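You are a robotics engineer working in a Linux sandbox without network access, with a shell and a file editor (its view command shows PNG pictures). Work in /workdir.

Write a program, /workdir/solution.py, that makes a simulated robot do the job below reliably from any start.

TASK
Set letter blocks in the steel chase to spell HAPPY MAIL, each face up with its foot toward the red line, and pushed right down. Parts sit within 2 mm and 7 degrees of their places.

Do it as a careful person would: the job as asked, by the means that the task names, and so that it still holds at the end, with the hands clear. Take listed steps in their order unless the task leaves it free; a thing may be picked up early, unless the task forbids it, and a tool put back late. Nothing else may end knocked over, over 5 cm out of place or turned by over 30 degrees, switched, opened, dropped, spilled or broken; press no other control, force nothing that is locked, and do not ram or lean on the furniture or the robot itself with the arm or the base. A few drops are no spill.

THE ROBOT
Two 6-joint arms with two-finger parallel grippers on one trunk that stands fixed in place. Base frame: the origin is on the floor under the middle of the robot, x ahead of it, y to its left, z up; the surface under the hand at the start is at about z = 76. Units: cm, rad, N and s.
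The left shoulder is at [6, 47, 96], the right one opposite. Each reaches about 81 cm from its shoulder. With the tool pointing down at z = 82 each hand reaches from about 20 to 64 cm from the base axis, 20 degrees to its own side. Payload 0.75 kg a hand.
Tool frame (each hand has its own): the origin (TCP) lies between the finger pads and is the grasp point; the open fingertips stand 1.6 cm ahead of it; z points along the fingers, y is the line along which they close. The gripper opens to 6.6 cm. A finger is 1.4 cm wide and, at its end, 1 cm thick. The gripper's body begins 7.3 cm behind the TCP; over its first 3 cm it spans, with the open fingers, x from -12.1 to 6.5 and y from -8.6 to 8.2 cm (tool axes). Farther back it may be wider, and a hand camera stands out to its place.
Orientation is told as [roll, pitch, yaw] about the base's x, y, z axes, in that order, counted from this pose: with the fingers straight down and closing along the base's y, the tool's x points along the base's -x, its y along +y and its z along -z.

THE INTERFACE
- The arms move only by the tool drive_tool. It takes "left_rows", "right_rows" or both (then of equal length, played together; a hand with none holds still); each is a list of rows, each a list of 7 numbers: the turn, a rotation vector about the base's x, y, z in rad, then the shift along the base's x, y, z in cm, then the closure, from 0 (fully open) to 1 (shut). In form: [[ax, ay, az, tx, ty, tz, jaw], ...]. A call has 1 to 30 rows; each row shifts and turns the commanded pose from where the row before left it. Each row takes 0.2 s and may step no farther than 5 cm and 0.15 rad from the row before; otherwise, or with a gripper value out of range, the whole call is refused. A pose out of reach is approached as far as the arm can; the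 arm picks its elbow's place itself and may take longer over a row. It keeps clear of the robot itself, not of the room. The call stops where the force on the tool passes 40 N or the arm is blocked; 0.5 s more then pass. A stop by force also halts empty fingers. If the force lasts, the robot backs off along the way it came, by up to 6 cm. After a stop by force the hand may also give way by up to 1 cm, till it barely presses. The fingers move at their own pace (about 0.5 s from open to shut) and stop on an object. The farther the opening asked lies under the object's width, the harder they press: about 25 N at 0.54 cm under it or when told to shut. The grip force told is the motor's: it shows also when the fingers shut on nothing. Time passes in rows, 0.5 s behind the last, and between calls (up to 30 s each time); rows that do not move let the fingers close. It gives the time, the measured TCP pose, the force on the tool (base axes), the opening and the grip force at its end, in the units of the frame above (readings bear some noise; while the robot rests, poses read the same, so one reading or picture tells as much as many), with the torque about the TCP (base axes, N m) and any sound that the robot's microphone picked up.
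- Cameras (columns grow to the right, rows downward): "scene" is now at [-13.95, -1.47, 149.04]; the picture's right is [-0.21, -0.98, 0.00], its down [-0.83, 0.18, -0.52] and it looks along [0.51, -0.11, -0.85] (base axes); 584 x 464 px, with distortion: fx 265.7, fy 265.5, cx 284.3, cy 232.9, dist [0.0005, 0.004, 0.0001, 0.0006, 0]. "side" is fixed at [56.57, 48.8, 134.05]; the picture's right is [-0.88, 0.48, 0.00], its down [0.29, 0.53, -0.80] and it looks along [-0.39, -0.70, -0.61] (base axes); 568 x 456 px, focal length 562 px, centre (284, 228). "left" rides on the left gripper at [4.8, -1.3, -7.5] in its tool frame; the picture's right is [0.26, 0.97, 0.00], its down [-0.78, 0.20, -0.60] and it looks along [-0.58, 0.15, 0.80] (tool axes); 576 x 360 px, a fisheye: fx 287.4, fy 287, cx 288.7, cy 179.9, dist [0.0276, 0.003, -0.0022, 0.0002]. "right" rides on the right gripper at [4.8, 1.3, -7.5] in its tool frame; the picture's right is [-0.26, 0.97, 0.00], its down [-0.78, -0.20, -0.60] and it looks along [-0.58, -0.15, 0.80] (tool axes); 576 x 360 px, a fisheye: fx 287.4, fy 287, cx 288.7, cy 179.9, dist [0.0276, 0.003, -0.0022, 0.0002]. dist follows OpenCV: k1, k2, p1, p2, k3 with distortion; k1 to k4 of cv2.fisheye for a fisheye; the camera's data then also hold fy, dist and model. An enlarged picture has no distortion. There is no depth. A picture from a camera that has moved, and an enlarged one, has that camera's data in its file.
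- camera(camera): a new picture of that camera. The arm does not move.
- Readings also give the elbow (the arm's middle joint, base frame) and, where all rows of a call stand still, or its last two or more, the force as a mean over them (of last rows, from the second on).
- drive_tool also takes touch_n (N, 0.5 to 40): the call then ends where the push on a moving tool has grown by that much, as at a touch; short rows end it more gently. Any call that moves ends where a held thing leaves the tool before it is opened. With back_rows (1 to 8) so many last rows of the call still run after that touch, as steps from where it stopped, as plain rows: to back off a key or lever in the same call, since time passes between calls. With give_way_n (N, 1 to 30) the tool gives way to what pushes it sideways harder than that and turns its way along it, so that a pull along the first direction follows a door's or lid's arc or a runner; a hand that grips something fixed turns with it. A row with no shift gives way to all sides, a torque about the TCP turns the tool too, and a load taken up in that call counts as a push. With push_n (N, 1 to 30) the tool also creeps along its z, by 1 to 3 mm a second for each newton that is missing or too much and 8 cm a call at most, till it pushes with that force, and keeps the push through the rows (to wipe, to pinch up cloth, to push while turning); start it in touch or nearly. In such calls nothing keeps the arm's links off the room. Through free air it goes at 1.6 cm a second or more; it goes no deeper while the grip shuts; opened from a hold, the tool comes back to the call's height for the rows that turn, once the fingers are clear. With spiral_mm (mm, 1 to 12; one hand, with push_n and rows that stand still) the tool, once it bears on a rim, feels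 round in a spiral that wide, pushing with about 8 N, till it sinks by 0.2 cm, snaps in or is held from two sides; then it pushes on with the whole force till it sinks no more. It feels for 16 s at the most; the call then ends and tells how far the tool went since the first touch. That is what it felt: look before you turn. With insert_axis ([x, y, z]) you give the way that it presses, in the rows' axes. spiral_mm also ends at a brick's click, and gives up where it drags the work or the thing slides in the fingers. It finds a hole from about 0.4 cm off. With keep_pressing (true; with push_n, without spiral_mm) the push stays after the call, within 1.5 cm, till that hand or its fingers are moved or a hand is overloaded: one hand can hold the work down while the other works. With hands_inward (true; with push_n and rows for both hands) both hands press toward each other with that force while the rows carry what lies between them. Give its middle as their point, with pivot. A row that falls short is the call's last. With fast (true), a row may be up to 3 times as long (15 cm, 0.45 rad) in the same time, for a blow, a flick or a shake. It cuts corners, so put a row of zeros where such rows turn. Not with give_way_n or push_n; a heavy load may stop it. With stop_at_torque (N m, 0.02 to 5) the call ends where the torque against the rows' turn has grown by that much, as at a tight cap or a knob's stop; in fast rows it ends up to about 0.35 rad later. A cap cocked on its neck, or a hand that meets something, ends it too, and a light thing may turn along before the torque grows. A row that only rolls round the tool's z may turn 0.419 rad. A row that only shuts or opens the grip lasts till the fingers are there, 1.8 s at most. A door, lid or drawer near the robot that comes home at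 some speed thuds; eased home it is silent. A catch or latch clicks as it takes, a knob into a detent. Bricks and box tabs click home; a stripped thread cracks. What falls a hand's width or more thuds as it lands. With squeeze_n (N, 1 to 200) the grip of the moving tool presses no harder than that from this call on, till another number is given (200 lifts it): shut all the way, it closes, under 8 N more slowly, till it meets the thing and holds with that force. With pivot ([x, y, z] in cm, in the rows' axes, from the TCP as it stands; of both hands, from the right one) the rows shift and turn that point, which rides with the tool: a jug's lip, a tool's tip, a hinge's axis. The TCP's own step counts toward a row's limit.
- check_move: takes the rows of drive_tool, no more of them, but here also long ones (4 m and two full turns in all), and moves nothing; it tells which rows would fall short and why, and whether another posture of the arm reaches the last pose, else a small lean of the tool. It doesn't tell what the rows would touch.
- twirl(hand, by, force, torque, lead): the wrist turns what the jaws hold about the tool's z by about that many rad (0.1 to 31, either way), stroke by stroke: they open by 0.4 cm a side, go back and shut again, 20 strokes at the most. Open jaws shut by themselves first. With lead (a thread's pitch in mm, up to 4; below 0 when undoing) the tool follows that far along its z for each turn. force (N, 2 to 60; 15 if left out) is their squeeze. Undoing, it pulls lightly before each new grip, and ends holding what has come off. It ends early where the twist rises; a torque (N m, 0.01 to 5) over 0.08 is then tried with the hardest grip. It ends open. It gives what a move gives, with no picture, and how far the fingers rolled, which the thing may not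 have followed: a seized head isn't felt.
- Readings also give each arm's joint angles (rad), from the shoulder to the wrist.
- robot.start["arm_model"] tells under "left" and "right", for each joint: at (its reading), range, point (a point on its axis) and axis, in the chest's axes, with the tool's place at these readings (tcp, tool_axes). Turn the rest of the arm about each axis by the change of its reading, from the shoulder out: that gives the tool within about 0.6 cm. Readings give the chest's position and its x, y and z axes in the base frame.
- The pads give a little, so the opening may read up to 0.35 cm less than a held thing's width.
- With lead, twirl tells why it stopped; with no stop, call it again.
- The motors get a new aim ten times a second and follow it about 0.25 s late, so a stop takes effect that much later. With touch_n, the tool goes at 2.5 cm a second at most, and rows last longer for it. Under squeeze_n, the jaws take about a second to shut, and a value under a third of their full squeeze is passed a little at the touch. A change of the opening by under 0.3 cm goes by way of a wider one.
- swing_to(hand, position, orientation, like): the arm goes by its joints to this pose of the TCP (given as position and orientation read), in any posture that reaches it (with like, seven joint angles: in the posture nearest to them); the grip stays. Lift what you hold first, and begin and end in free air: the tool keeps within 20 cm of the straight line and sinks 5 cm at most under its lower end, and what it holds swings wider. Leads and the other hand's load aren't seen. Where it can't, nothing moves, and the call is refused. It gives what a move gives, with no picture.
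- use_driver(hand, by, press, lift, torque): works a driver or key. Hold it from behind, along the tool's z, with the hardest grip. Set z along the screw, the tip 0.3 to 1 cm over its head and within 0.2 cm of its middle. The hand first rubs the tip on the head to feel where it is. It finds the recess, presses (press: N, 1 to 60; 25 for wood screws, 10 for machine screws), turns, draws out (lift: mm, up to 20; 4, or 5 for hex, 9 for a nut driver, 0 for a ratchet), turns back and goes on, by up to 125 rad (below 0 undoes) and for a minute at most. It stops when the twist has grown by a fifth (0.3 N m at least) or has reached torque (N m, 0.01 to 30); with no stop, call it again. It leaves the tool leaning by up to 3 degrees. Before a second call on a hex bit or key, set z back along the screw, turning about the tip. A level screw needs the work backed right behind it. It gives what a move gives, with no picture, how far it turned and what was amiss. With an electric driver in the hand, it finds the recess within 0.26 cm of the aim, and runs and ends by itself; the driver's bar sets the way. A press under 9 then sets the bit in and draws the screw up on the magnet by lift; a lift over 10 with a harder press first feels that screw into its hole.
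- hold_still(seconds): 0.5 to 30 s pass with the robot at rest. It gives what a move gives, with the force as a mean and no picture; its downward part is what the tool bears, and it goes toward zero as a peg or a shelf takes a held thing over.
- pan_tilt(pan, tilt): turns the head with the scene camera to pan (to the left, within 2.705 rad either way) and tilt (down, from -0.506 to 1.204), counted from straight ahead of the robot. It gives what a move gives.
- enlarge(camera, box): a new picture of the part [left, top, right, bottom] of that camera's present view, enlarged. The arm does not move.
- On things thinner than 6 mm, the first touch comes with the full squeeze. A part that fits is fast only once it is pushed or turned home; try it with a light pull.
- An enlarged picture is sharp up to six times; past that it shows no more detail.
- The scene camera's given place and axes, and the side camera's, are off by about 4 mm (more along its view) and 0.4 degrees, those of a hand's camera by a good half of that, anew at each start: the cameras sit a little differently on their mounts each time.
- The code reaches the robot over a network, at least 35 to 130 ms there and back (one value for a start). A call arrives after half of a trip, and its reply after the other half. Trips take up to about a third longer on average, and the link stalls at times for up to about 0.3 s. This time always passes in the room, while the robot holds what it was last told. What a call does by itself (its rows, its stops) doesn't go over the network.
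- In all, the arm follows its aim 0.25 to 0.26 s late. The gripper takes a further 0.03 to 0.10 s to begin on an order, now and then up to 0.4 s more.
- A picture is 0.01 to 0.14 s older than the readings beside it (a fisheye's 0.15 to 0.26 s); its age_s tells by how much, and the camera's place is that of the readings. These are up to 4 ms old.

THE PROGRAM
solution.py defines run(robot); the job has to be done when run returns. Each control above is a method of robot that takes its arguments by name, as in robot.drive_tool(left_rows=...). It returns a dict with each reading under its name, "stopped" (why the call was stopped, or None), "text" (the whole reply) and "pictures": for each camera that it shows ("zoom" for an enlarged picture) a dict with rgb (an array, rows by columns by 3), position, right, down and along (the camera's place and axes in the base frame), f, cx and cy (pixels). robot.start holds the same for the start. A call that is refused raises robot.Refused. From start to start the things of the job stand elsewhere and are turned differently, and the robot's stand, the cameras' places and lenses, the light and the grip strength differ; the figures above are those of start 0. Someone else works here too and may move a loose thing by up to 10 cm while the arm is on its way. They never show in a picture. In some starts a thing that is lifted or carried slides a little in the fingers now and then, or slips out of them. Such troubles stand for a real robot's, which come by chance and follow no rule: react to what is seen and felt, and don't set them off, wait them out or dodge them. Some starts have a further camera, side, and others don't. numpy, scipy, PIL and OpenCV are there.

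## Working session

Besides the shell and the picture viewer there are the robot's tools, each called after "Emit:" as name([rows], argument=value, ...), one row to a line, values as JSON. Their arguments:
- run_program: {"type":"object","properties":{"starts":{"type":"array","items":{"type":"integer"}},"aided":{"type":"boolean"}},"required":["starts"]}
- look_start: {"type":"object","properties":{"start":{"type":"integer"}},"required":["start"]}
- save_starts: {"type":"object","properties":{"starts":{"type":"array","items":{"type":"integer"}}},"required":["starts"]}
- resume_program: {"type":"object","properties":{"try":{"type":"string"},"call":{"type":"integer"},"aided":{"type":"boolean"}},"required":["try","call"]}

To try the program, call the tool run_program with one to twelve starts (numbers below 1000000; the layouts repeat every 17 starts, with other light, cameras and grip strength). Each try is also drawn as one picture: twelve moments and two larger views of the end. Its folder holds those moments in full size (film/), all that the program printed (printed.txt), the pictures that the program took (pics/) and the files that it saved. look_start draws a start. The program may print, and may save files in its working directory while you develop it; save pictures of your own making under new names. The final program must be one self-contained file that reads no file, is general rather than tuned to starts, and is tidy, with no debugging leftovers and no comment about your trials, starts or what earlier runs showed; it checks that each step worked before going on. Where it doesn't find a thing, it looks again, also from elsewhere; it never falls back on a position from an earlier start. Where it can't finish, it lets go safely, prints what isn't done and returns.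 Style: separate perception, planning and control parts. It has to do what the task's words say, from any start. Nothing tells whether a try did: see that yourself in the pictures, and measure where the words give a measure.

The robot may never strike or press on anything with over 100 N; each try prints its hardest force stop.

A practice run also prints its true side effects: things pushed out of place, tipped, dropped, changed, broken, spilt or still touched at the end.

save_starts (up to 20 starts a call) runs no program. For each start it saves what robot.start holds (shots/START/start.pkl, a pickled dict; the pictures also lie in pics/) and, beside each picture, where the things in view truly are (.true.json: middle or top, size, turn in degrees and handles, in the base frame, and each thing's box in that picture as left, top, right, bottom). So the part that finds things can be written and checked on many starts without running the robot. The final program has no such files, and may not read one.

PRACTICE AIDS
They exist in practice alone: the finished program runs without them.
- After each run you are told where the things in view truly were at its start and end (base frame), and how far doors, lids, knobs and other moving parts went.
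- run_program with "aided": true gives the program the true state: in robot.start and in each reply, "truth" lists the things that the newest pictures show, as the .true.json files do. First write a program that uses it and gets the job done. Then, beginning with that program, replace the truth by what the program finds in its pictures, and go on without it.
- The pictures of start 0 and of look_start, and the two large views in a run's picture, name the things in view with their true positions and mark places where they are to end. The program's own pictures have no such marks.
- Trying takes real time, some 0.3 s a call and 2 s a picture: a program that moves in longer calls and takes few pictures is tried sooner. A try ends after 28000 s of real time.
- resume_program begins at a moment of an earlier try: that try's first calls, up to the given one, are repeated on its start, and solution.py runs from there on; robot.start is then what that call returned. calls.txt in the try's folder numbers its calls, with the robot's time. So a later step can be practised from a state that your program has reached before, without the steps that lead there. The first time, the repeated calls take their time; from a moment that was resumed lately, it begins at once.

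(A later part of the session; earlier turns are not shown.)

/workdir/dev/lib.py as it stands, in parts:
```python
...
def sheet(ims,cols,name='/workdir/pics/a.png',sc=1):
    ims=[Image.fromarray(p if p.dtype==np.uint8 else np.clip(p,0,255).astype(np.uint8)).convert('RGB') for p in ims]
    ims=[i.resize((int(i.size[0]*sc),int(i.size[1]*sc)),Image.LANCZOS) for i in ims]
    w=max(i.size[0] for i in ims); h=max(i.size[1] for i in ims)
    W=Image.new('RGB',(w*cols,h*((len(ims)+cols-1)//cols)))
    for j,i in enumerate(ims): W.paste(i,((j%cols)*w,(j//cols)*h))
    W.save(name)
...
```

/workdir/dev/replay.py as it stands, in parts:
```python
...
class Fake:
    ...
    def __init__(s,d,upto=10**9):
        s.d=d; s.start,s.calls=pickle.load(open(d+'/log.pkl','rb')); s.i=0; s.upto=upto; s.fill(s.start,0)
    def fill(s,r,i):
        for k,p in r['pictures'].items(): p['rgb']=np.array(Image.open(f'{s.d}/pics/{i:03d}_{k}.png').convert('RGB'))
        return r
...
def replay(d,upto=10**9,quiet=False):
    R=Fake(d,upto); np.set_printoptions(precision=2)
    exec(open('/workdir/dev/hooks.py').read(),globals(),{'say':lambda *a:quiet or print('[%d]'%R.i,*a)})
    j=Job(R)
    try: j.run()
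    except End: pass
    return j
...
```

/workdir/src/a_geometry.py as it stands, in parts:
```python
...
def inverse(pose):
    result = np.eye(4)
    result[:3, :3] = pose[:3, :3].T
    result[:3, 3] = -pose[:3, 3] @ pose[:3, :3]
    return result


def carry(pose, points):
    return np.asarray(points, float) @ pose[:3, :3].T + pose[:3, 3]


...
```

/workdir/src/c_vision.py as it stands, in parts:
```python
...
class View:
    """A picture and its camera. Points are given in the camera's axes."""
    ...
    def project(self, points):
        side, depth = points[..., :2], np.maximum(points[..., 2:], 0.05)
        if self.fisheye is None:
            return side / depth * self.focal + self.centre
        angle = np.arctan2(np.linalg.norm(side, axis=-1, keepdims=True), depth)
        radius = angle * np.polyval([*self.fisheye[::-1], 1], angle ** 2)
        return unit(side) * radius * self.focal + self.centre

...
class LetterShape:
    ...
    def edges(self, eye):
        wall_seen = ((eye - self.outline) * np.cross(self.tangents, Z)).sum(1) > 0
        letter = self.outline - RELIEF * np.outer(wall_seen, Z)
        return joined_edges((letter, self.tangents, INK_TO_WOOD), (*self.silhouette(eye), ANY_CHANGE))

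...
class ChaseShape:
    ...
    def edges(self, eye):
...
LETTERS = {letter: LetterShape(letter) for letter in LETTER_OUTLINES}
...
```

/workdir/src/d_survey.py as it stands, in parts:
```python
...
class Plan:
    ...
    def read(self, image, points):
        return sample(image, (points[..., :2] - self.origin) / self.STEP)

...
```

```bash
cd /workdir; head -70 runs/011_start14/diag.txt | cut -c1-200; grep -n -e 'fit H' -e 'hold ch' runs/011_start14/diag.txt | tail -32 | cut -c1-120; python3 dev/replay.py runs/011_start14 48 9
```

```text
[7] SURVEY chase [29.3 -8.6 77.4] placed {} loose IOTMYLHAPAPERS
[7]    fit Finge match 0.95 sup 0.98 d [ 2.7  -1.97 -0.88  0.   -0.   -0.  ] sd [3. 3. 3. 0. 0. 0.]
[8]   opening 6.6 6.62
[9]     go r [ 29.3 -12.6  88.4] off mm [-0.5  1.   0.6] deg [-0.   -0.11  0.  ] 
[10]    fit Chase match 0.98 sup 1.00 d [10.05 -5.05  0.12 -5.15 -0.05 -1.73] sd [11.91 11.56 10.05  2.24  1.98  2.37]
[11]     go r [ 29.3 -12.6  85.4] off mm [ 0.28 -0.46 -0.11] deg [-0.15  0.25 -0.21] 
[12]    fit Chase match 0.98 sup 0.99 d [ 2.47  0.19 -0.35 -1.43 -0.01  0.49] sd [1.31 1.46 1.29 1.73 0.73 0.4 ]
[13]     go r [ 29.3 -12.6  84.4] off mm [ 0.29 -0.85 -1.99] deg [ 0.05 -0.06 -0.27] 
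[14]    fit Chase match 0.95 sup 0.96 d [ 0.07 -1.25  0.59 -0.28  0.11  0.33] sd [1.13 1.2  1.18 1.64 0.67 0.37]
[14] CALIB right [ 1.17  0.02 -0.89 -2.68 -0.92  1.06  0.01  0.05 -0.43  0.43 -0.36 -0.04 -0.01  0.02  0.07 -0.09  0.28]
[15]     go r [44.91 -8.96 83.29] off mm [-1.44 -0.75 -1.6 ] deg [-0.03 -0.01  0.2 ] 
[16]   opening 6.6 6.62
[17]    fit H match 0.96 sup 1.00 d [ 0.1   1.28  2.57  0.8  -0.15 -0.67] sd [2.72 3.48 3.19 1.32 1.35 2.34]
[17]   block moved [ 0.17  0.31  0.01  0.    0.   -0.62]
[17]   foot as believed True
[17] TRANSFER H right Grip(quarter=0, lean=np.float64(0.0), depth=1.05, opening=3.0) 0 0.0 [43.8  -7.08 78.7 ]
[18]     go r [43.5  -7.25 83.2 ] off mm [ 2.47 -0.37 -1.58] deg [-0.26 -0.11 -0.08] 
[19]     go r [43.5  -7.25 82.49] off mm [1.33 0.35 1.5 ] deg [ 0.2  -0.1   0.02] 
[20]   opening 3.0 3.01
[21]    fit H match 0.93 sup 0.92 d [-0.31  1.06  0.39 -0.05 -0.69  0.03] sd [2.17 2.33 1.57 1.29 1.31 2.34]
[21]   block moved [-0.15  0.44  0.01  0.    0.    0.02]
[22]     go r [43.53 -7.28 80.89] off mm [ 0.11 -1.36 -2.99] deg [-0.27  0.13  0.1 ] 
[23]     go r [43.53 -7.28 80.89] off mm [ 0.09 -0.6  -0.73] deg [-0.1   0.14  0.03] 
[23]   settled 0.61 mm trim [ 1.44 -0.67  1.2   1.67 -0.34 -0.61  0.62 -3.62  0.37 -1.34  1.35 -1.41]
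[24]     go r [43.53 -7.28 79.29] off mm [-0.1  -0.07 -0.41] deg [-0.13 -0.04  0.29] CONTACT
[25]   opening 0 1.88
[26]     go r [43.5  -7.26 83.5 ] off mm [ 0.57  0.08 -0.35] deg [0.14 0.01 0.21] 
[29]     go r [29.9   2.08 83.5 ] off mm [ 0.85  0.74 -1.15] deg [-0.12 -0.12  0.4 ] 
[30]     go r [29.9   2.08 82.29] off mm [-0.46 -0.25  0.39] deg [-0.21  0.12  0.11] 
[31]    fit H match 0.84 sup 0.33 d [-1.42 -0.11 -1.49  0.17 -4.4   0.02] sd [2.57 0.61 2.   1.43 6.88 1.43]
[32]     go r [29.85  2.05 83.5 ] off mm [-0.58 -1.96 -2.82] deg [-0.36  0.21 -0.07] 
[35]     go r [43.53 -7.28 83.5 ] off mm [ 0.44  0.81 -0.1 ] deg [-0.14  0.05 -0.07] 
[36]     go r [43.53 -7.28 80.09] off mm [ 1.88  1.4  -0.31] deg [-0.11 -0.11  0.  ] 
[37]     go r [43.53 -7.28 79.29] off mm [0.63 1.47 0.13] deg [ 0.44 -0.31  0.08] CONTACT
[38]   opening 3.0 2.99
[39]     go r [43.5  -7.21 83.2 ] off mm [ 0.57  0.13 -1.92] deg [ 0.06 -0.12 -0.21] 
[40]     go r [43.55 -7.2  94.  ] off mm [0.8  0.59 1.6 ] deg [ 0.25 -0.21 -0.16] 
[46] SURVEY chase [29.3 -8.6 77.4] placed {} loose IOMYTLHAPAPERS
[46] TRANSFER H right Grip(quarter=0, lean=np.float64(0.0), depth=1.05, opening=3.0) 0 0.0 [44.12 -7.08 78.7 ]
[48]     go r [43.82 -7.25 83.2 ] off mm [-1.33  0.24  3.35] deg [-0.05  0.28 -0.12] 
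[49]     go r [43.82 -7.25 82.49] off mm [-0.33 -0.45  0.51] deg [ 0.1  -0.16  0.08] 
[50]   opening 3.0 2.99
[51]    fit H match 0.93 sup 0.92 d [-0.19  0.21 -0.11  0.02 -0.5  -0.88] sd [2.12 2.15 0.93 1.26 1.27 2.34]
[51]   block moved [-0.1   0.1  -0.    0.    0.   -0.85]
[52]     go r [43.83 -7.25 80.89] off mm [1.44 1.48 2.76] deg [ 0.36 -0.53  0.12] 
[53]     go r [43.83 -7.25 80.89] off mm [-0.3  -0.62 -1.45] deg [-0.08  0.16  0.04] 
[54]     go r [43.83 -7.25 80.89] off mm [-0.19 -0.43  0.04] deg [-0.16  0.04 -0.02] 
[54]   settled 0.47 mm trim [ 0.99 -2.71  6.2   1.98 -0.32 -2.28  0.19 -5.46  1.09 -1.63 -1.06  1.36]
[55]     go r [43.83 -7.25 79.29] off mm [0.3  0.37 1.1 ] deg [0.19 0.04 0.01] CONTACT
[56]   opening 0 1.88
[57]     go r [43.86 -7.22 83.5 ] off mm [ 0.09 -0.9  -1.41] deg [-0.14  0.1  -0.18] 
[60]     go r [29.9   2.08 83.5 ] off mm [ 0.61  0.25 -1.17] deg [-0.05 -0.23  0.43] 
[61]     go r [29.9   2.08 82.29] off mm [-0.35  0.55 -0.15] deg [ 0.14  0.08 -0.02] 
[62]    fit H match 0.84 sup 0.44 d [-3.09  0.22  1.87 -0.03  3.07 -0.07] sd [2.57 0.61 2.   1.43 6.88 1.43]
[63]     go r [29.86  2.13 83.5 ] off mm [ 0.16 -0.16 -0.33] deg [ 0.04  0.1  -0.07] 
[66]     go r [43.83 -7.25 83.5 ] off mm [-0.31 -0.34 -1.2 ] deg [-0.23  0.17 -0.05] 
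[67]     go r [43.83 -7.25 80.09] off mm [0.53 0.76 0.75] deg [ 0.15 -0.13 -0.08] 
[68]     go r [43.83 -7.25 79.29] off mm [-0.27 -0.1   1.65] deg [ 0.16 -0.12 -0.03] CONTACT
[69]   opening 3.0 2.99
[70]     go r [43.84 -7.23 83.2 ] off mm [-0.33 -0.59 -0.85] deg [ 0.02  0.06 -0.09] 
[71]     go r [43.81 -7.29 94.  ] off mm [0.34 0.19 0.32] deg [-0.15  0.03 -0.13] 
[77] SURVEY chase [29.3 -8.6 77.4] placed {} loose IOMTYLAPHAPERS
[77] TRANSFER H right Grip(quarter=0, lean=np.float64(0.0), depth=1.05, opening=3.0) 0 0.0 [44.12 -7.2  78.7 ]
[79]     go r [43.82 -7.37 83.2 ] off mm [ 0.04 -0.44  1.7 ] deg [ 0.22  0.22 -0.08] 
[80]     go r [43.82 -7.37 82.49] off mm [ 0.11 -0.08  2.22] deg [0.14 0.04 0.08] 
[81]   opening 3.0 2.99
[82]    fit H match 0.92 sup 0.92 d [-0.09  0.74  0.08  0.02 -0.46 -0.95] sd [2.1  2.11 0.82 1.24 1.25 2.34]
[82]   block moved [-0.05  0.38  0.    0.    0.   -0.92]
[83]     go r [43.84 -7.4  80.89] off mm [ 0.35 -0.93  1.08] deg [-0.13 -0.25 -0.29] 
[84]     go r [43.84 -7.4  80.89] off mm [-0.62  0.69 -2.13] deg [ 0.02  0.   -0.04] 
179:[208]   hold change [-0.07 -0.03  0.16  0.02 -0.7  -0.01]
183:[210]    fit H match 0.90 sup 0.94 d [-0.   -0.01 -0.01  0.03  0.09  0.02] sd [0.61 2.57 2.   6.88 1.43 1.43]
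184:[210]   hold change [-0.   -0.01 -0.01  0.03  0.09  0.02]
197:[221]    fit H match 0.90 sup 0.94 d [-0.07 -0.04  0.18  0.43 -0.83 -0.08] sd [0.61 2.57 2.   6.88 1.43 1.43]
198:[221]   hold change [-0.07 -0.04  0.18  0.43 -0.83 -0.08]
207:[228]    fit H match 0.90 sup 0.95 d [-0.16 -0.36  1.02 -3.59 -0.69 -0.32] sd [0.61 2.57 2.   6.88 1.43 1.43]
208:[228]   hold change [-0.16 -0.36  1.02 -3.59 -0.69 -0.32]
215:[233]    fit H match 0.90 sup 0.94 d [ 0.07  0.49 -0.31  1.33  0.82  0.56] sd [0.61 2.57 2.   6.88 1.43 1.43]
216:[233]   hold change [ 0.07  0.49 -0.31  1.33  0.82  0.56]
222:[237]    fit H match 0.90 sup 0.94 d [-0.14 -0.3   0.76 -3.11 -1.63 -0.39] sd [0.61 2.57 2.   6.88 1.43 1.43]
223:[237]   hold change [-0.14 -0.3   0.76 -3.11 -1.63 -0.39]
244:[260]    fit H match 0.91 sup 0.98 d [-1.61 -0.28  1.72  1.11 -0.75 -0.37] sd [2.35 2.23 1.26 1.22 1.22 2.33]
247:[262]    fit H match 0.91 sup 0.94 d [-1.98 -0.11  3.74  2.04 -0.31  0.11] sd [1.92 1.89 0.91 1.22 1.21 2.33]
256:[269]    fit H match 0.91 sup 0.90 d [-0.34 -0.8   1.08  1.05 -0.86  0.22] sd [0.61 2.57 2.   6.88 1.43 1.43]
257:[269]   hold change [-0.34 -0.8   1.08  1.05 -0.86  0.22]
263:[273]    fit H match 0.91 sup 0.93 d [-0.06 -0.25  0.48  0.26  1.01  0.19] sd [0.61 2.57 2.   6.88 1.43 1.43]
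264:[273]   hold change [-0.06 -0.25  0.48  0.26  1.01  0.19]
273:[280]    fit H match 0.94 sup 0.94 d [-2.53  1.63  2.94  1.2  -0.42 -1.19] sd [0.72 0.71 3.15 1.67 1.66 1.19]
288:[292]    fit H match 0.88 sup 0.92 d [-2.19  2.48  1.54  1.13 -0.47 -0.72] sd [1.9  1.87 1.21 1.37 1.23 2.32]
302:[304]    fit H match 0.84 sup 0.33 d [-0.48 -0.4   2.21  1.62  0.59  0.24] sd [2.57 0.61 2.   1.43 6.88 1.43]
314:[320]    fit H match 0.90 sup 0.92 d [ 0.38 -1.71  0.65  0.95 -0.45  1.27] sd [2.03 2.03 0.9  1.3  1.22 2.32]
323:[327]    fit H match 0.84 sup 0.35 d [-0.48  0.01  0.38  0.8  -2.27  0.28] sd [2.57 0.61 2.   1.43 6.88 1.43]
335:[343]    fit H match 0.90 sup 0.92 d [ 0.06 -0.67  0.29  0.83 -0.42  1.42] sd [2.08 2.08 0.82 1.27 1.21 2.32]
345:[351]    fit H match 0.84 sup 0.39 d [-2.12 -0.62  2.    1.96 -1.55  0.35] sd [2.57 0.61 2.   1.43 6.88 1.43]
357:[367]    fit H match 0.90 sup 0.92 d [-0.04 -0.4   0.28  0.56 -0.36  1.58] sd [2.09 2.09 0.77 1.25 1.21 2.32]
366:[374]    fit H match 0.84 sup 0.40 d [-0.77 -0.24  1.12  0.93 -3.8   0.09] sd [2.57 0.61 2.   1.43 6.88 1.43]
378:[390]    fit H match 0.91 sup 0.94 d [ 0.16 -0.39  0.13  0.58 -0.34  0.08] sd [2.11 2.11 0.79 1.24 1.2  2.32]
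391:[401]    fit H match 0.85 sup 0.32 d [-0.75 -0.42  1.29  1.04  0.98  1.1 ] sd [2.57 0.61 2.   1.43 6.88 1.43]
403:[417]    fit H match 0.90 sup 0.97 d [-0.03 -0.02  0.18  0.47 -0.32  0.89] sd [2.1  2.1  0.77 1.23 1.2  2.32]
412:[424]    fit H match 0.84 sup 0.42 d [-2.05 -0.6   2.35 -0.64 -1.02 -0.57] sd [2.57 0.61 2.   1.43 6.88 1.43]
424:[440]    fit H match 0.90 sup 0.96 d [-0.14 -0.    0.22  0.43 -0.3  -0.8 ] sd [2.11 2.11 0.79 1.22 1.2  2.32]
433:[447]    fit H match 0.84 sup 0.37 d [-0.02  0.24 -1.46  0.17 -5.81  0.61] sd [2.57 0.61 2.   1.43 6.88 1.43]Traceback (most recent call last):
  File "/workdir/dev/replay.py", line 32, in <module>
    j=replay(sys.argv[1],int(sys.argv[2]) if len(sys.argv)>2 else 10**9,quiet=True); show_fits(FITS[-int(sys.argv[3]) if len(sys.argv)>3 else -9:])
  File "/workdir/dev/replay.py", line 21, in replay
    try: j.run()
         ~~~~~^^
  File "/workdir/src/h_job.py", line 34, in run
    self.work()
    ~~~~~~~~~^^
  File "/workdir/src/h_job.py", line 60, in work
    self.find_foot(transfer.block)
    ~~~~~~~~~~~~~~^^^^^^^^^^^^^^^^
  File "/workdir/src/h_job.py", line 99, in find_foot
    arm = self.take_up(side)
  File "/workdir/src/h_job.py", line 73, in take_up
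    self.calibrate(self.arms[side])
    ~~~~~~~~~~~~~~^^^^^^^^^^^^^^^^^
  File "<string>", line 7, in g
  File "/workdir/src/h_job.py", line 88, in calibrate
    self.find_chase(arm, arm.look(enlarged))
                         ~~~~~~~~^^^^^^^^^^
  File "/workdir/src/g_control.py", line 136, in look
    view = View(self.robot.camera(camera=self.side)["pictures"][self.side])
                ~~~~~~~~~~~~~~~~~^^^^^^^^^^^^^^^^^^
  File "/workdir/dev/replay.py", line 15, in call
    return s.fill(dict(r,pictures={a:dict(b) for a,b in r['pictures'].items()}),s.i)
           ~~~~~~^^^^^^^^^^^^^^^^^^^^^^^^^^^^^^^^^^^^^^^^^^^^^^^^^^^^^^^^^^^^^^^^^^^
  File "/workdir/dev/replay.py", line 8, in fill
    for k,p in r['pictures'].items(): p['rgb']=np.array(Image.open(f'{s.d}/pics/{i:03d}_{k}.png').convert('RGB'))
                                                        ~~~~~~~~~~^^^^^^^^^^^^^^^^^^^^^^^^^^^^^^^
    fp = builtins.open(filename, "rb")
FileNotFoundError: [Errno 2] No such file or directory: 'runs/011_start14/pics/010_right.png'
```

View /workdir/pics/a.png

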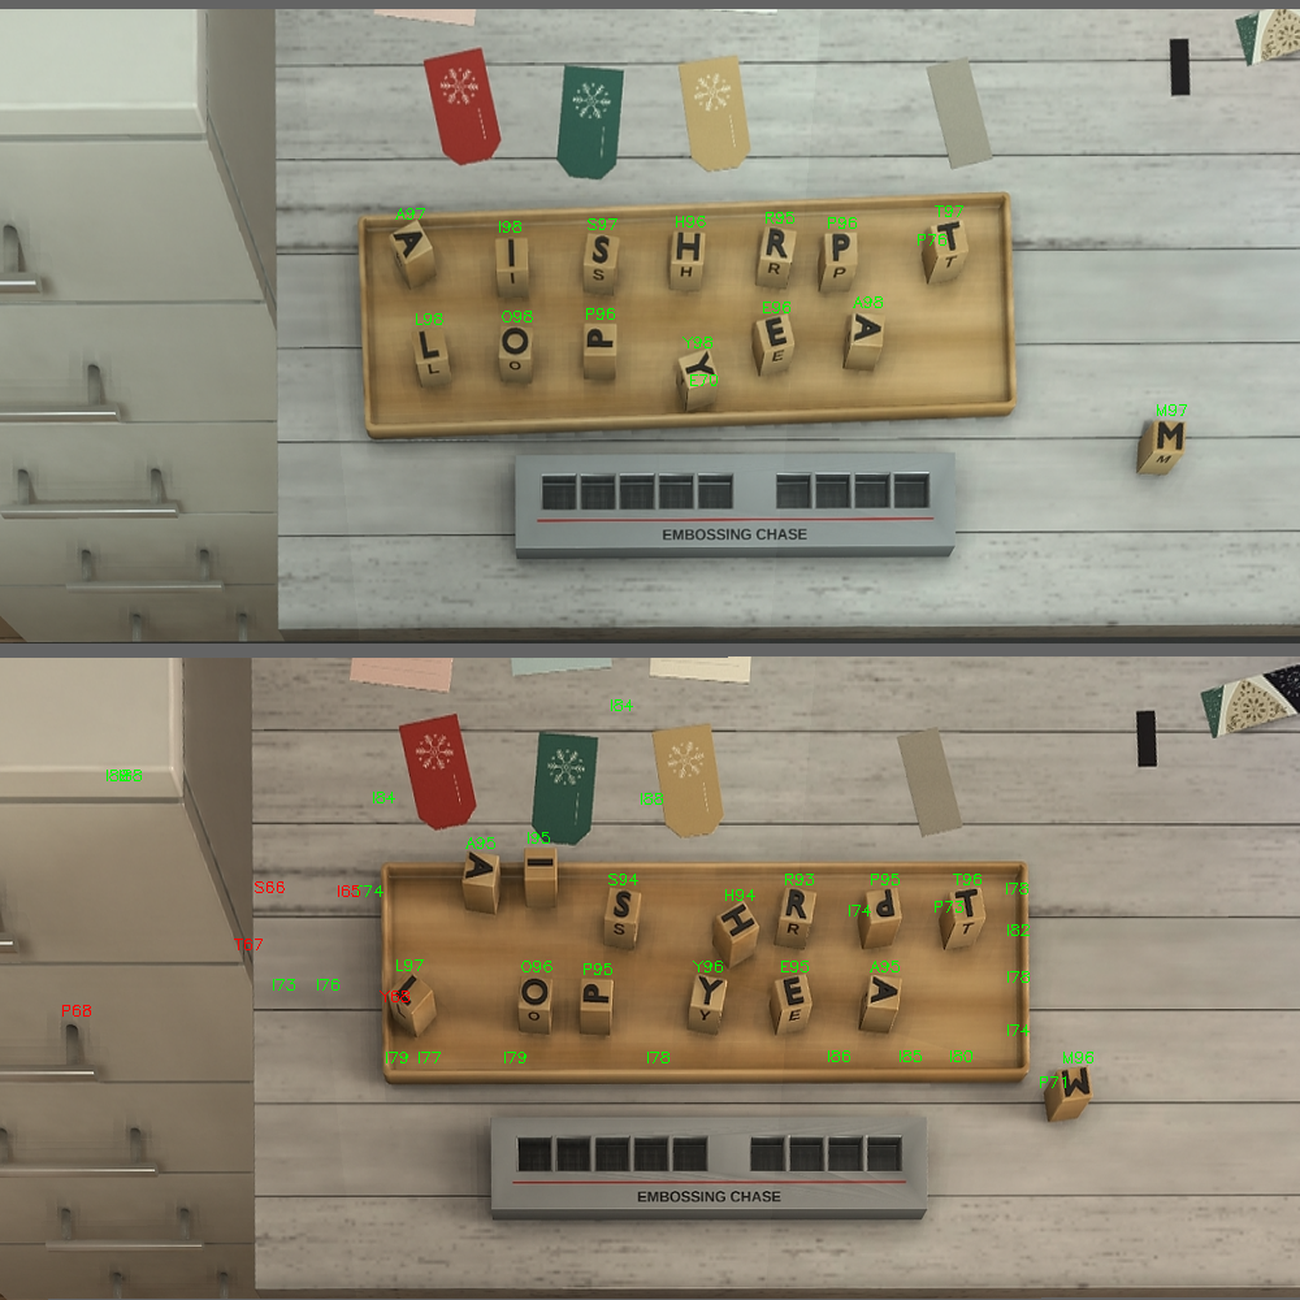

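```bash
cd /workdir && ls runs/011_start14/pics | grep png | tr '\n' ' '; ls -la --time-style=full-iso runs/011_start14 runs/010_start14 | cut -c30-; sed -n 160,225p runs/011_start14/diag.txt | cut -c1-150
```

```text
000_left.png 000_right.png 000_scene.png 000_side.png 004_scene.png 005_zoom.png 006_zoom.png 007_zoom.png 011_right.png 014_right.png 016_zoom.png 020_zoom.png 025_zoom.png 038_zoom.png 054_scene.png 055_zoom.png 056_zoom.png 057_zoom.png 063_zoom.png 077_zoom.png 092_scene.png 093_zoom.png 094_zoom.png 095_zoom.png 101_zoom.png 118_zoom.png 133_scene.png 134_zoom.png 135_zoom.png 136_zoom.png 142_zoom.png 152_zoom.png 166_scene.png 167_zoom.png 168_zoom.png 169_zoom.png 175_zoom.png 185_zoom.png 198_scene.png 199_zoom.png 200_zoom.png 201_zoom.png 206_zoom.png 213_scene.png 214_zoom.png 215_zoom.png 216_zoom.png 219_zoom.png 224_zoom.png 233_zoom.png 235_zoom.png 241_zoom.png 243_zoom.png 255_zoom.png 262_zoom.png 267_zoom.png 271_zoom.png 288_scene.png 289_zoom.png 290_zoom.png 291_zoom.png 295_zoom.png 297_zoom.png 305_zoom.png 309_zoom.png 316_zoom.png 321_left.png 324_left.png 326_zoom.png 329_zoom.png 341_zoom.png 352_scene.png 353_zoom.png 354_zoom.png 355_zoom.png 358_zoom.png 365_zoom.png 376_scene.png 377_zoom.png 378_zoom.png 379_zoom.png 382_zoom.png 390_zoom.png 401_scene.png 402_zoom.png 403_zoom.png 404_zoom.png 407_zoom.png 414_zoom.png 424_scene.png 425_zoom.png 426_zoom.png 427_zoom.png 430_zoom.png 441_zoom.png 452_scene.png 453_zoom.png 454_zoom.png 455_zoom.png 458_zoom.png 465_zoom.png 475_scene.png 476_zoom.png 477_zoom.png 478_zoom.png 481_zoom.png 488_zoom.png 

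096 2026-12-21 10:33:19.364547872 +0000 .
096 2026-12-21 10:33:51.352548975 +0000 ..
171 1970-01-01 00:00:00.000000000 +0000 calls.txt
620 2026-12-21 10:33:12.460547634 +0000 diag.txt
096 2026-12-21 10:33:19.348547872 +0000 film
822 1970-01-01 00:00:00.000000000 +0000 film.png
155 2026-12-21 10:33:12.463900007 +0000 log.pkl
096 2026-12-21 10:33:12.437432489 +0000 pics
344 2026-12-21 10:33:12.456547634 +0000 printed.txt
170 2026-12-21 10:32:40.159006049 +0000 solution.py



4096 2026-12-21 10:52:04.840586661 +0000 .
4096 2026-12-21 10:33:51.352548975 +0000 ..
9915 1970-01-01 00:00:00.000000000 +0000 calls.txt
6282 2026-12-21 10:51:23.448585234 +0000 diag.txt
4096 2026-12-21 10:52:04.764586658 +0000 film
2246 1970-01-01 00:00:00.000000000 +0000 film.png
9321 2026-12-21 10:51:25.200585295 +0000 log.pkl
2288 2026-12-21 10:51:13.326791929 +0000 pics
 793 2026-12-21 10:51:25.168585294 +0000 printed.txt
2148 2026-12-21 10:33:51.358127832 +0000 solution.py
[196]   opening 0 1.9
[197]     go r [ 44.  -11.   83.5] off mm [-0.06 -0.71 -0.01] deg [-0.07 -0.06 -0.09] 
[198]     go r [27.8   2.43 83.5 ] off mm [-0.58  0.2   0.76] deg [-0.02  0.01  0.05] 
[199]     go r [27.8   2.43 82.29] off mm [ 0.68 -0.62 -0.45] deg [ 0.05 -0.14  0.13] 
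[200]    fit H match 0.90 sup 0.95 d [-0.31 -1.23 -0.24 -0.44  0.3   0.08] sd [0.61 2.57 2.   6.88 1.43 1.43]
[200]   hold change [-0.31 -1.23 -0.24 -0.44  0.3   0.08]
[200]    fit Chase match 0.94 sup 1.00 d [ 1.49 -4.1  -3.69 -0.99  0.37 -0.28] sd [1.97 2.45 1.77 1.52 0.64 0.45]
[201]     go r [27.92  2.4  80.82] off mm [ 0.22 -0.23 -0.33] deg [-0.31  0.13  0.05] 
[201]   settled 0.32 mm trim [ 0.04 -0.66  0.18  0.37  1.25 -2.36  1.12 -3.46 -1.22 -3.08  0.68  2.92]
[202]    fit H match 0.90 sup 0.95 d [ 0.08  0.16 -0.39  1.74  0.37  0.14] sd [0.61 2.57 2.   6.88 1.43 1.43]
[202]   hold change [ 0.08  0.16 -0.39  1.74  0.37  0.14]
[202]    fit Chase match 0.78 sup 1.00 d [ 0.26 -0.42 -0.15 -0.11  0.11 -0.04] sd [0.56 0.7  1.32 1.51 0.59 0.25]
[203]     go r [27.92  2.41 80.64] off mm [ 0.44 -0.05  0.9 ] deg [ 0.09 -0.38  0.17] 
[204]     go r [27.92  2.41 80.64] off mm [0.22 0.48 0.64] deg [ 0.06 -0.17  0.06] 
[205]     go r [27.92  2.41 80.71] off mm [-0.19  0.17  0.21] deg [0.12 0.   0.  ] 
[205]   settled 0.26 mm trim [-0.38 -0.17 -1.36  0.37  2.26 -2.49  0.83 -1.83 -1.53 -1.07  2.29  2.92]
[206]     go r [27.92  2.41 80.24] off mm [0.25 0.48 4.83] deg [ 0.26  0.02 -0.14] CONTACT
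[207]     go r [27.92  2.41 81.84] off mm [ 0.54 -0.06  0.48] deg [-0.28  0.11 -0.02] 
[208]    fit H match 0.90 sup 0.94 d [-0.07 -0.03  0.16  0.02 -0.7  -0.01] sd [0.61 2.57 2.   6.88 1.43 1.43]
[208]   hold change [-0.07 -0.03  0.16  0.02 -0.7  -0.01]
[208]    fit Chase match 0.85 sup 0.96 d [-0.67  0.96  2.1   1.34 -0.32  0.05] sd [0.5  0.67 1.29 1.5  0.58 0.24]
[209]     go r [27.92  2.39 80.83] off mm [ 0.52 -0.61  0.15] deg [-0.21  0.23 -0.04] 
[209]   settled 0.80 mm trim [ 0.37 -1.57  0.74  0.51  0.16 -1.77  1.12 -2.64  0.2  -1.84  0.19  2.92]
[210]    fit H match 0.90 sup 0.94 d [-0.   -0.01 -0.01  0.03  0.09  0.02] sd [0.61 2.57 2.   6.88 1.43 1.43]
[210]   hold change [-0.   -0.01 -0.01  0.03  0.09  0.02]
[210]    fit Chase match 0.82 sup 1.00 d [ 0.3  -0.73 -1.61 -0.98  0.34 -0.08] sd [0.44 0.6  1.26 1.5  0.57 0.23]
[211]     go r [27.93  2.39 80.63] off mm [ 0.75 -0.67  0.25] deg [0.06 0.01 0.02] 
[212]     go r [27.93  2.39 80.65] off mm [-0.39  1.13  0.29] deg [-0.05 -0.06 -0.07] 
[213]     go r [27.93  2.39 80.68] off mm [ 0.81  1.13 -0.1 ] deg [ 0.16 -0.    0.17] 
[214]     go r [27.93  2.39 80.67] off mm [0.41 1.13 0.2 ] deg [0. 0. 0.] 
[215]     go r [27.93  2.39 80.69] off mm [0.31 1.23 0.2 ] deg [ 0. -0. -0.] 
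[216]     go r [27.93  2.39 80.63] off mm [0.52 0.83 0.54] deg [-0.12 -0.    0.  ] 
[217]     go r [27.93  2.39 80.68] off mm [0.52 0.75 0.32] deg [ 0.   -0.11  0.  ] 
[218]     go r [27.93  2.39 80.63] off mm [0.32 0.35 0.47] deg [0.   0.   0.01] 
[218]   settled 0.48 mm trim [ 0.65 -8.42  2.84  0.51 -6.51 -1.77  1.05 -2.96 10.68 -1.84  0.19  2.92]
[219]     go r [27.93  2.39 80.23] off mm [0.28 0.21 4.08] deg [ 0.39 -0.29  0.15] CONTACT
[220]     go r [27.93  2.39 81.83] off mm [0.42 0.8  2.78] deg [ 0.38 -0.31  0.07] 
[221]    fit H match 0.90 sup 0.94 d [-0.07 -0.04  0.18  0.43 -0.83 -0.08] sd [0.61 2.57 2.   6.88 1.43 1.43]
[221]   hold change [-0.07 -0.04  0.18  0.43 -0.83 -0.08]
[221]    fit Chase match 0.91 sup 0.94 d [ 0.04  0.27  0.4   0.8  -0.01  0.09] sd [0.48 0.64 1.26 1.49 0.56 0.23]
[222]     go r [27.93  2.38 80.81] off mm [-1.54 -1.46 -1.74] deg [-0.34  0.09 -0.01] 
[223]     go r [27.93  2.38 80.81] off mm [-0.51 -1.2  -1.2 ] deg [-0.41  0.16 -0.01] 
[224]     go r [27.93  2.38 80.81] off mm [-0.55 -1.28  0.08] deg [0.05 0.09 0.09] 
[225]     go r [27.93  2.38 80.81] off mm [-0.76 -1.17 -0.09] deg [ 0.12  0.   -0.  ] 
[226]     go r [27.93  2.38 80.8 ] off mm [-0.76 -1.07 -0.1 ] deg [ 0.  0. -0.] 
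[227]     go r [27.93  2.38 80.79] off mm [ 0.14 -0.36 -0.81] deg [-0.35 -0.12  0.12] 
[227]   settled 0.39 mm trim [-0.17 -4.48 -0.64  0.51 -4.7  -2.62  1.05 -1.39  6.48 -2.13  1.68  2.92]
[228]    fit H match 0.90 sup 0.95 d [-0.16 -0.36  1.02 -3.59 -0.69 -0.32] sd [0.61 2.57 2.   6.88 1.43 1.43]
[228]   hold change [-0.16 -0.36  1.02 -3.59 -0.69 -0.32]
[228]    fit Chase match 0.70 sup 1.00 d [ 0.05  0.15  0.31 -0.54 -0.05  0.02] sd [0.5  0.64 1.25 1.49 0.56 0.23]
[229]     go r [27.94  2.36 80.53] off mm [-0.67 -0.87  0.88] deg [-0.1   0.16 -0.17] 
[230]     go r [27.94  2.36 80.53] off mm [-0.07 -0.08  1.06] deg [-0.12 -0.   -0.01] 
[230]   settled 0.11 mm trim [-0.31 -3.37  0.23 -0.17 -5.82 -2.62  1.1  -1.14  5.48 -2.13 -0.1   2.25]
[231]     go r [27.94  2.36 80.13] off mm [1.06 0.68 4.14] deg [ 0.3  -0.17 -0.15] CONTACT
[232]     go r [27.94  2.36 81.73] off mm [0.61 0.97 0.37] deg [ 0.39 -0.2   0.08] 
[233]    fit H match 0.90 sup 0.94 d [ 0.07  0.49 -0.31  1.33  0.82  0.56] sd [0.61 2.57 2.   6.88 1.43 1.43]
[233]   hold change [ 0.07  0.49 -0.31  1.33  0.82  0.56]
[233]    fit Chase match 0.89 sup 0.93 d [-0.68  0.39  1.32  1.14 -0.02 -0.05] sd [0.55 0.72 1.28 1.49 0.56 0.25]
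[234]     go r [27.9   2.37 80.76] off mm [ 1.01 -0.71 -1.43] deg [-0.26 -0.04  0.01] 
[235]     go r [27.9   2.37 80.76] off mm [0.99 0.97 0.76] deg [ 0.11 -0.01  0.1 ] 
[236]     go r [27.9   2.37 80.83] off mm [-0.02  0.58 -0.88] deg [0.17 0.   0.13] 
[236]   settled 0.58 mm trim [ 0.16 -3.97  2.5  -0.17 -4.15 -2.62  1.59 -2.6   5.21 -1.18 -0.02  2.25]
[237]    fit H match 0.90 sup 0.94 d [-0.14 -0.3   0.76 -3.11 -1.63 -0.39] sd [0.61 2.57 2.   6.88 1.43 1.43]
[237]   hold change [-0.14 -0.3   0.76 -3.11 -1.63 -0.39]
[237]    fit Chase match 0.75 sup 0.98 d [-0.04 -1.46 -1.05 -0.7   0.13 -0.06] sd [0.46 0.61 1.24 1.48 0.55 0.23]
[238]     go r [27.91  2.34 80.5 ] off mm [-0.83 -0.04  0.49] deg [-0.15 -0.07  0.03] 
```

```bash
cd /workdir && python3 - <<'E'
s=open('dev/replay.py').read()
s=s.replace("s.i=0; s.upto=upto; s.fill(s.start,0)","s.i=0; s.upto=upto; s.files=sorted([f for f in glob.glob(d+'/pics/*.png') if '/000_' not in f],key=lambda f:int(os.path.basename(f).split('_')[0])); s.fill(s.start,0)")
s=s.replace("Image.open(f'{s.d}/pics/{i:03d}_{k}.png')","Image.open(s.files.pop(0) if i else f'{s.d}/pics/000_{k}.png')")
open('dev/replay.py','w').write(s)
E
sed -n 8,24p runs/011_start14/calls.txt | tr '\n' ';'; python3 dev/replay.py runs/011_start14 32 6
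```

```text
8 15.7 s drive_tool;9 19.2 s drive_tool;10 19.3 s camera;11 22.7 s drive_tool;12 22.8 s camera;13 25.9 s drive_tool;14 25.9 s enlarge;15 29.2 s drive_tool;16 30.1 s drive_tool;17 30.1 s enlarge;18 35.3 s drive_tool;19 36.0 s drive_tool;20 37.2 s drive_tool;21 37.2 s enlarge;22 38.7 s drive_tool;23 39.5 s drive_tool;24 40.9 s drive_tool;
```

View /workdir/pics/a.png

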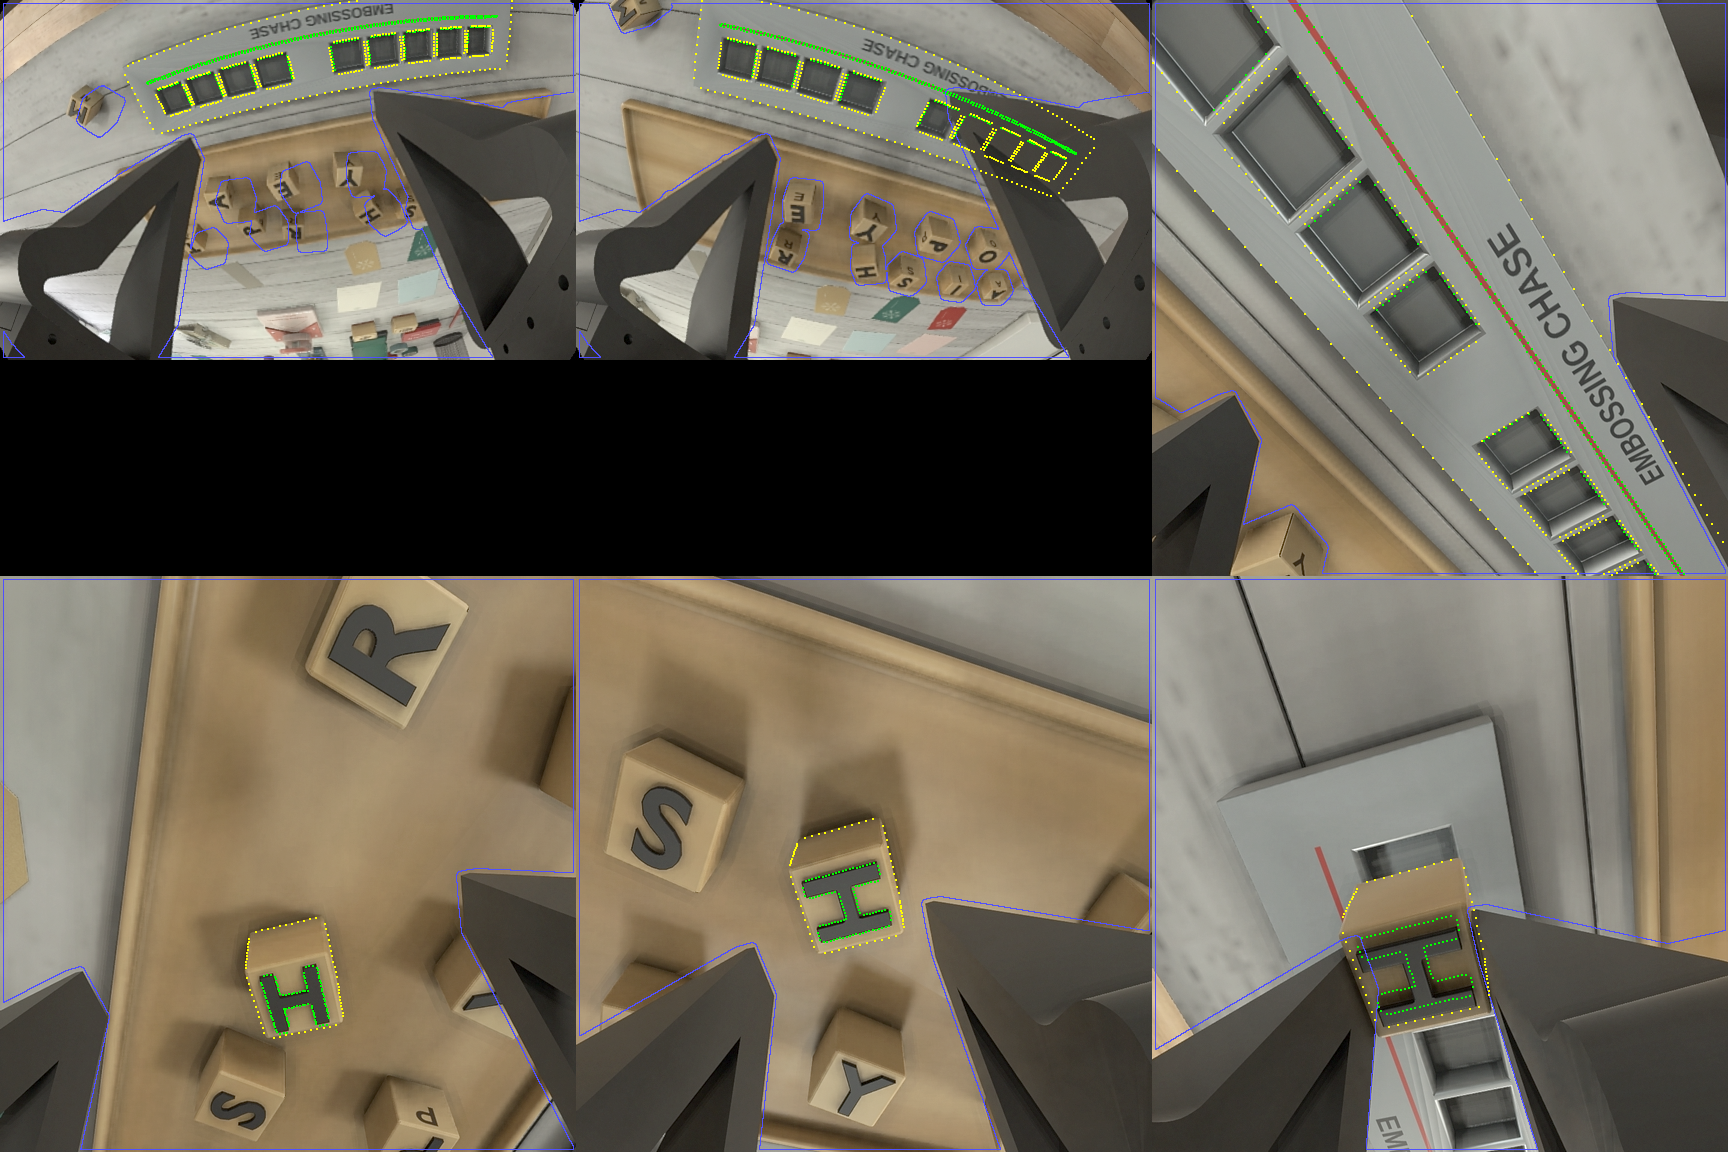

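```bash
cd /workdir && cat > dev/h1.py <<'E'
__name__='x'
exec(open('/workdir/dev/replay.py').read())
j=replay('runs/011_start14',32,True)
pickle.dump([(v.__dict__,p,r.pose) for v,s,p,r in FITS[-3:]],open('dev/h1.pkl','wb'))
E
python3 dev/h1.py; cat >> dev/lib.py <<'E'
def crop(view,items,centre,half=100,sc=4,gamma=.6):
    x0,y0=(np.array(centre)-half).astype(int); M=np.array([[sc,0,-x0*sc],[0,sc,-y0*sc]],float)
    im=cv2.warpAffine((255*(view.rgb/255.)**gamma).astype(np.uint8),M,(2*half*sc,)*2,flags=cv2.INTER_CUBIC)
    for shape,pose,col in items:
        P,T,C=shape.edges(inverse(pose)[:3,3]); u=(view.project(carry(pose,P))-[x0,y0])*sc
        for x,y in np.round(u).astype(int): cv2.circle(im,(int(x),int(y)),1,col,-1)
    return im
def asview(d):
    v=View.__new__(View); v.__dict__.update(d); return v
E
cat > dev/h2.py <<'E'
exec(open('/workdir/dev/lib.py').read())
D=pickle.load(open('dev/h1.pkl','rb')); ims=[]
for d,p,r in D[1:]:
    v=asview(d); ims.append(crop(v,[(LETTERS['H'],r,(0,255,0)),(LETTERS['H'],p,(255,0,0))],v.project(carry(r,-Z)),105,4))
sheet(ims,2)
E
python3 dev/h2.py
```

```text
(no output)
```

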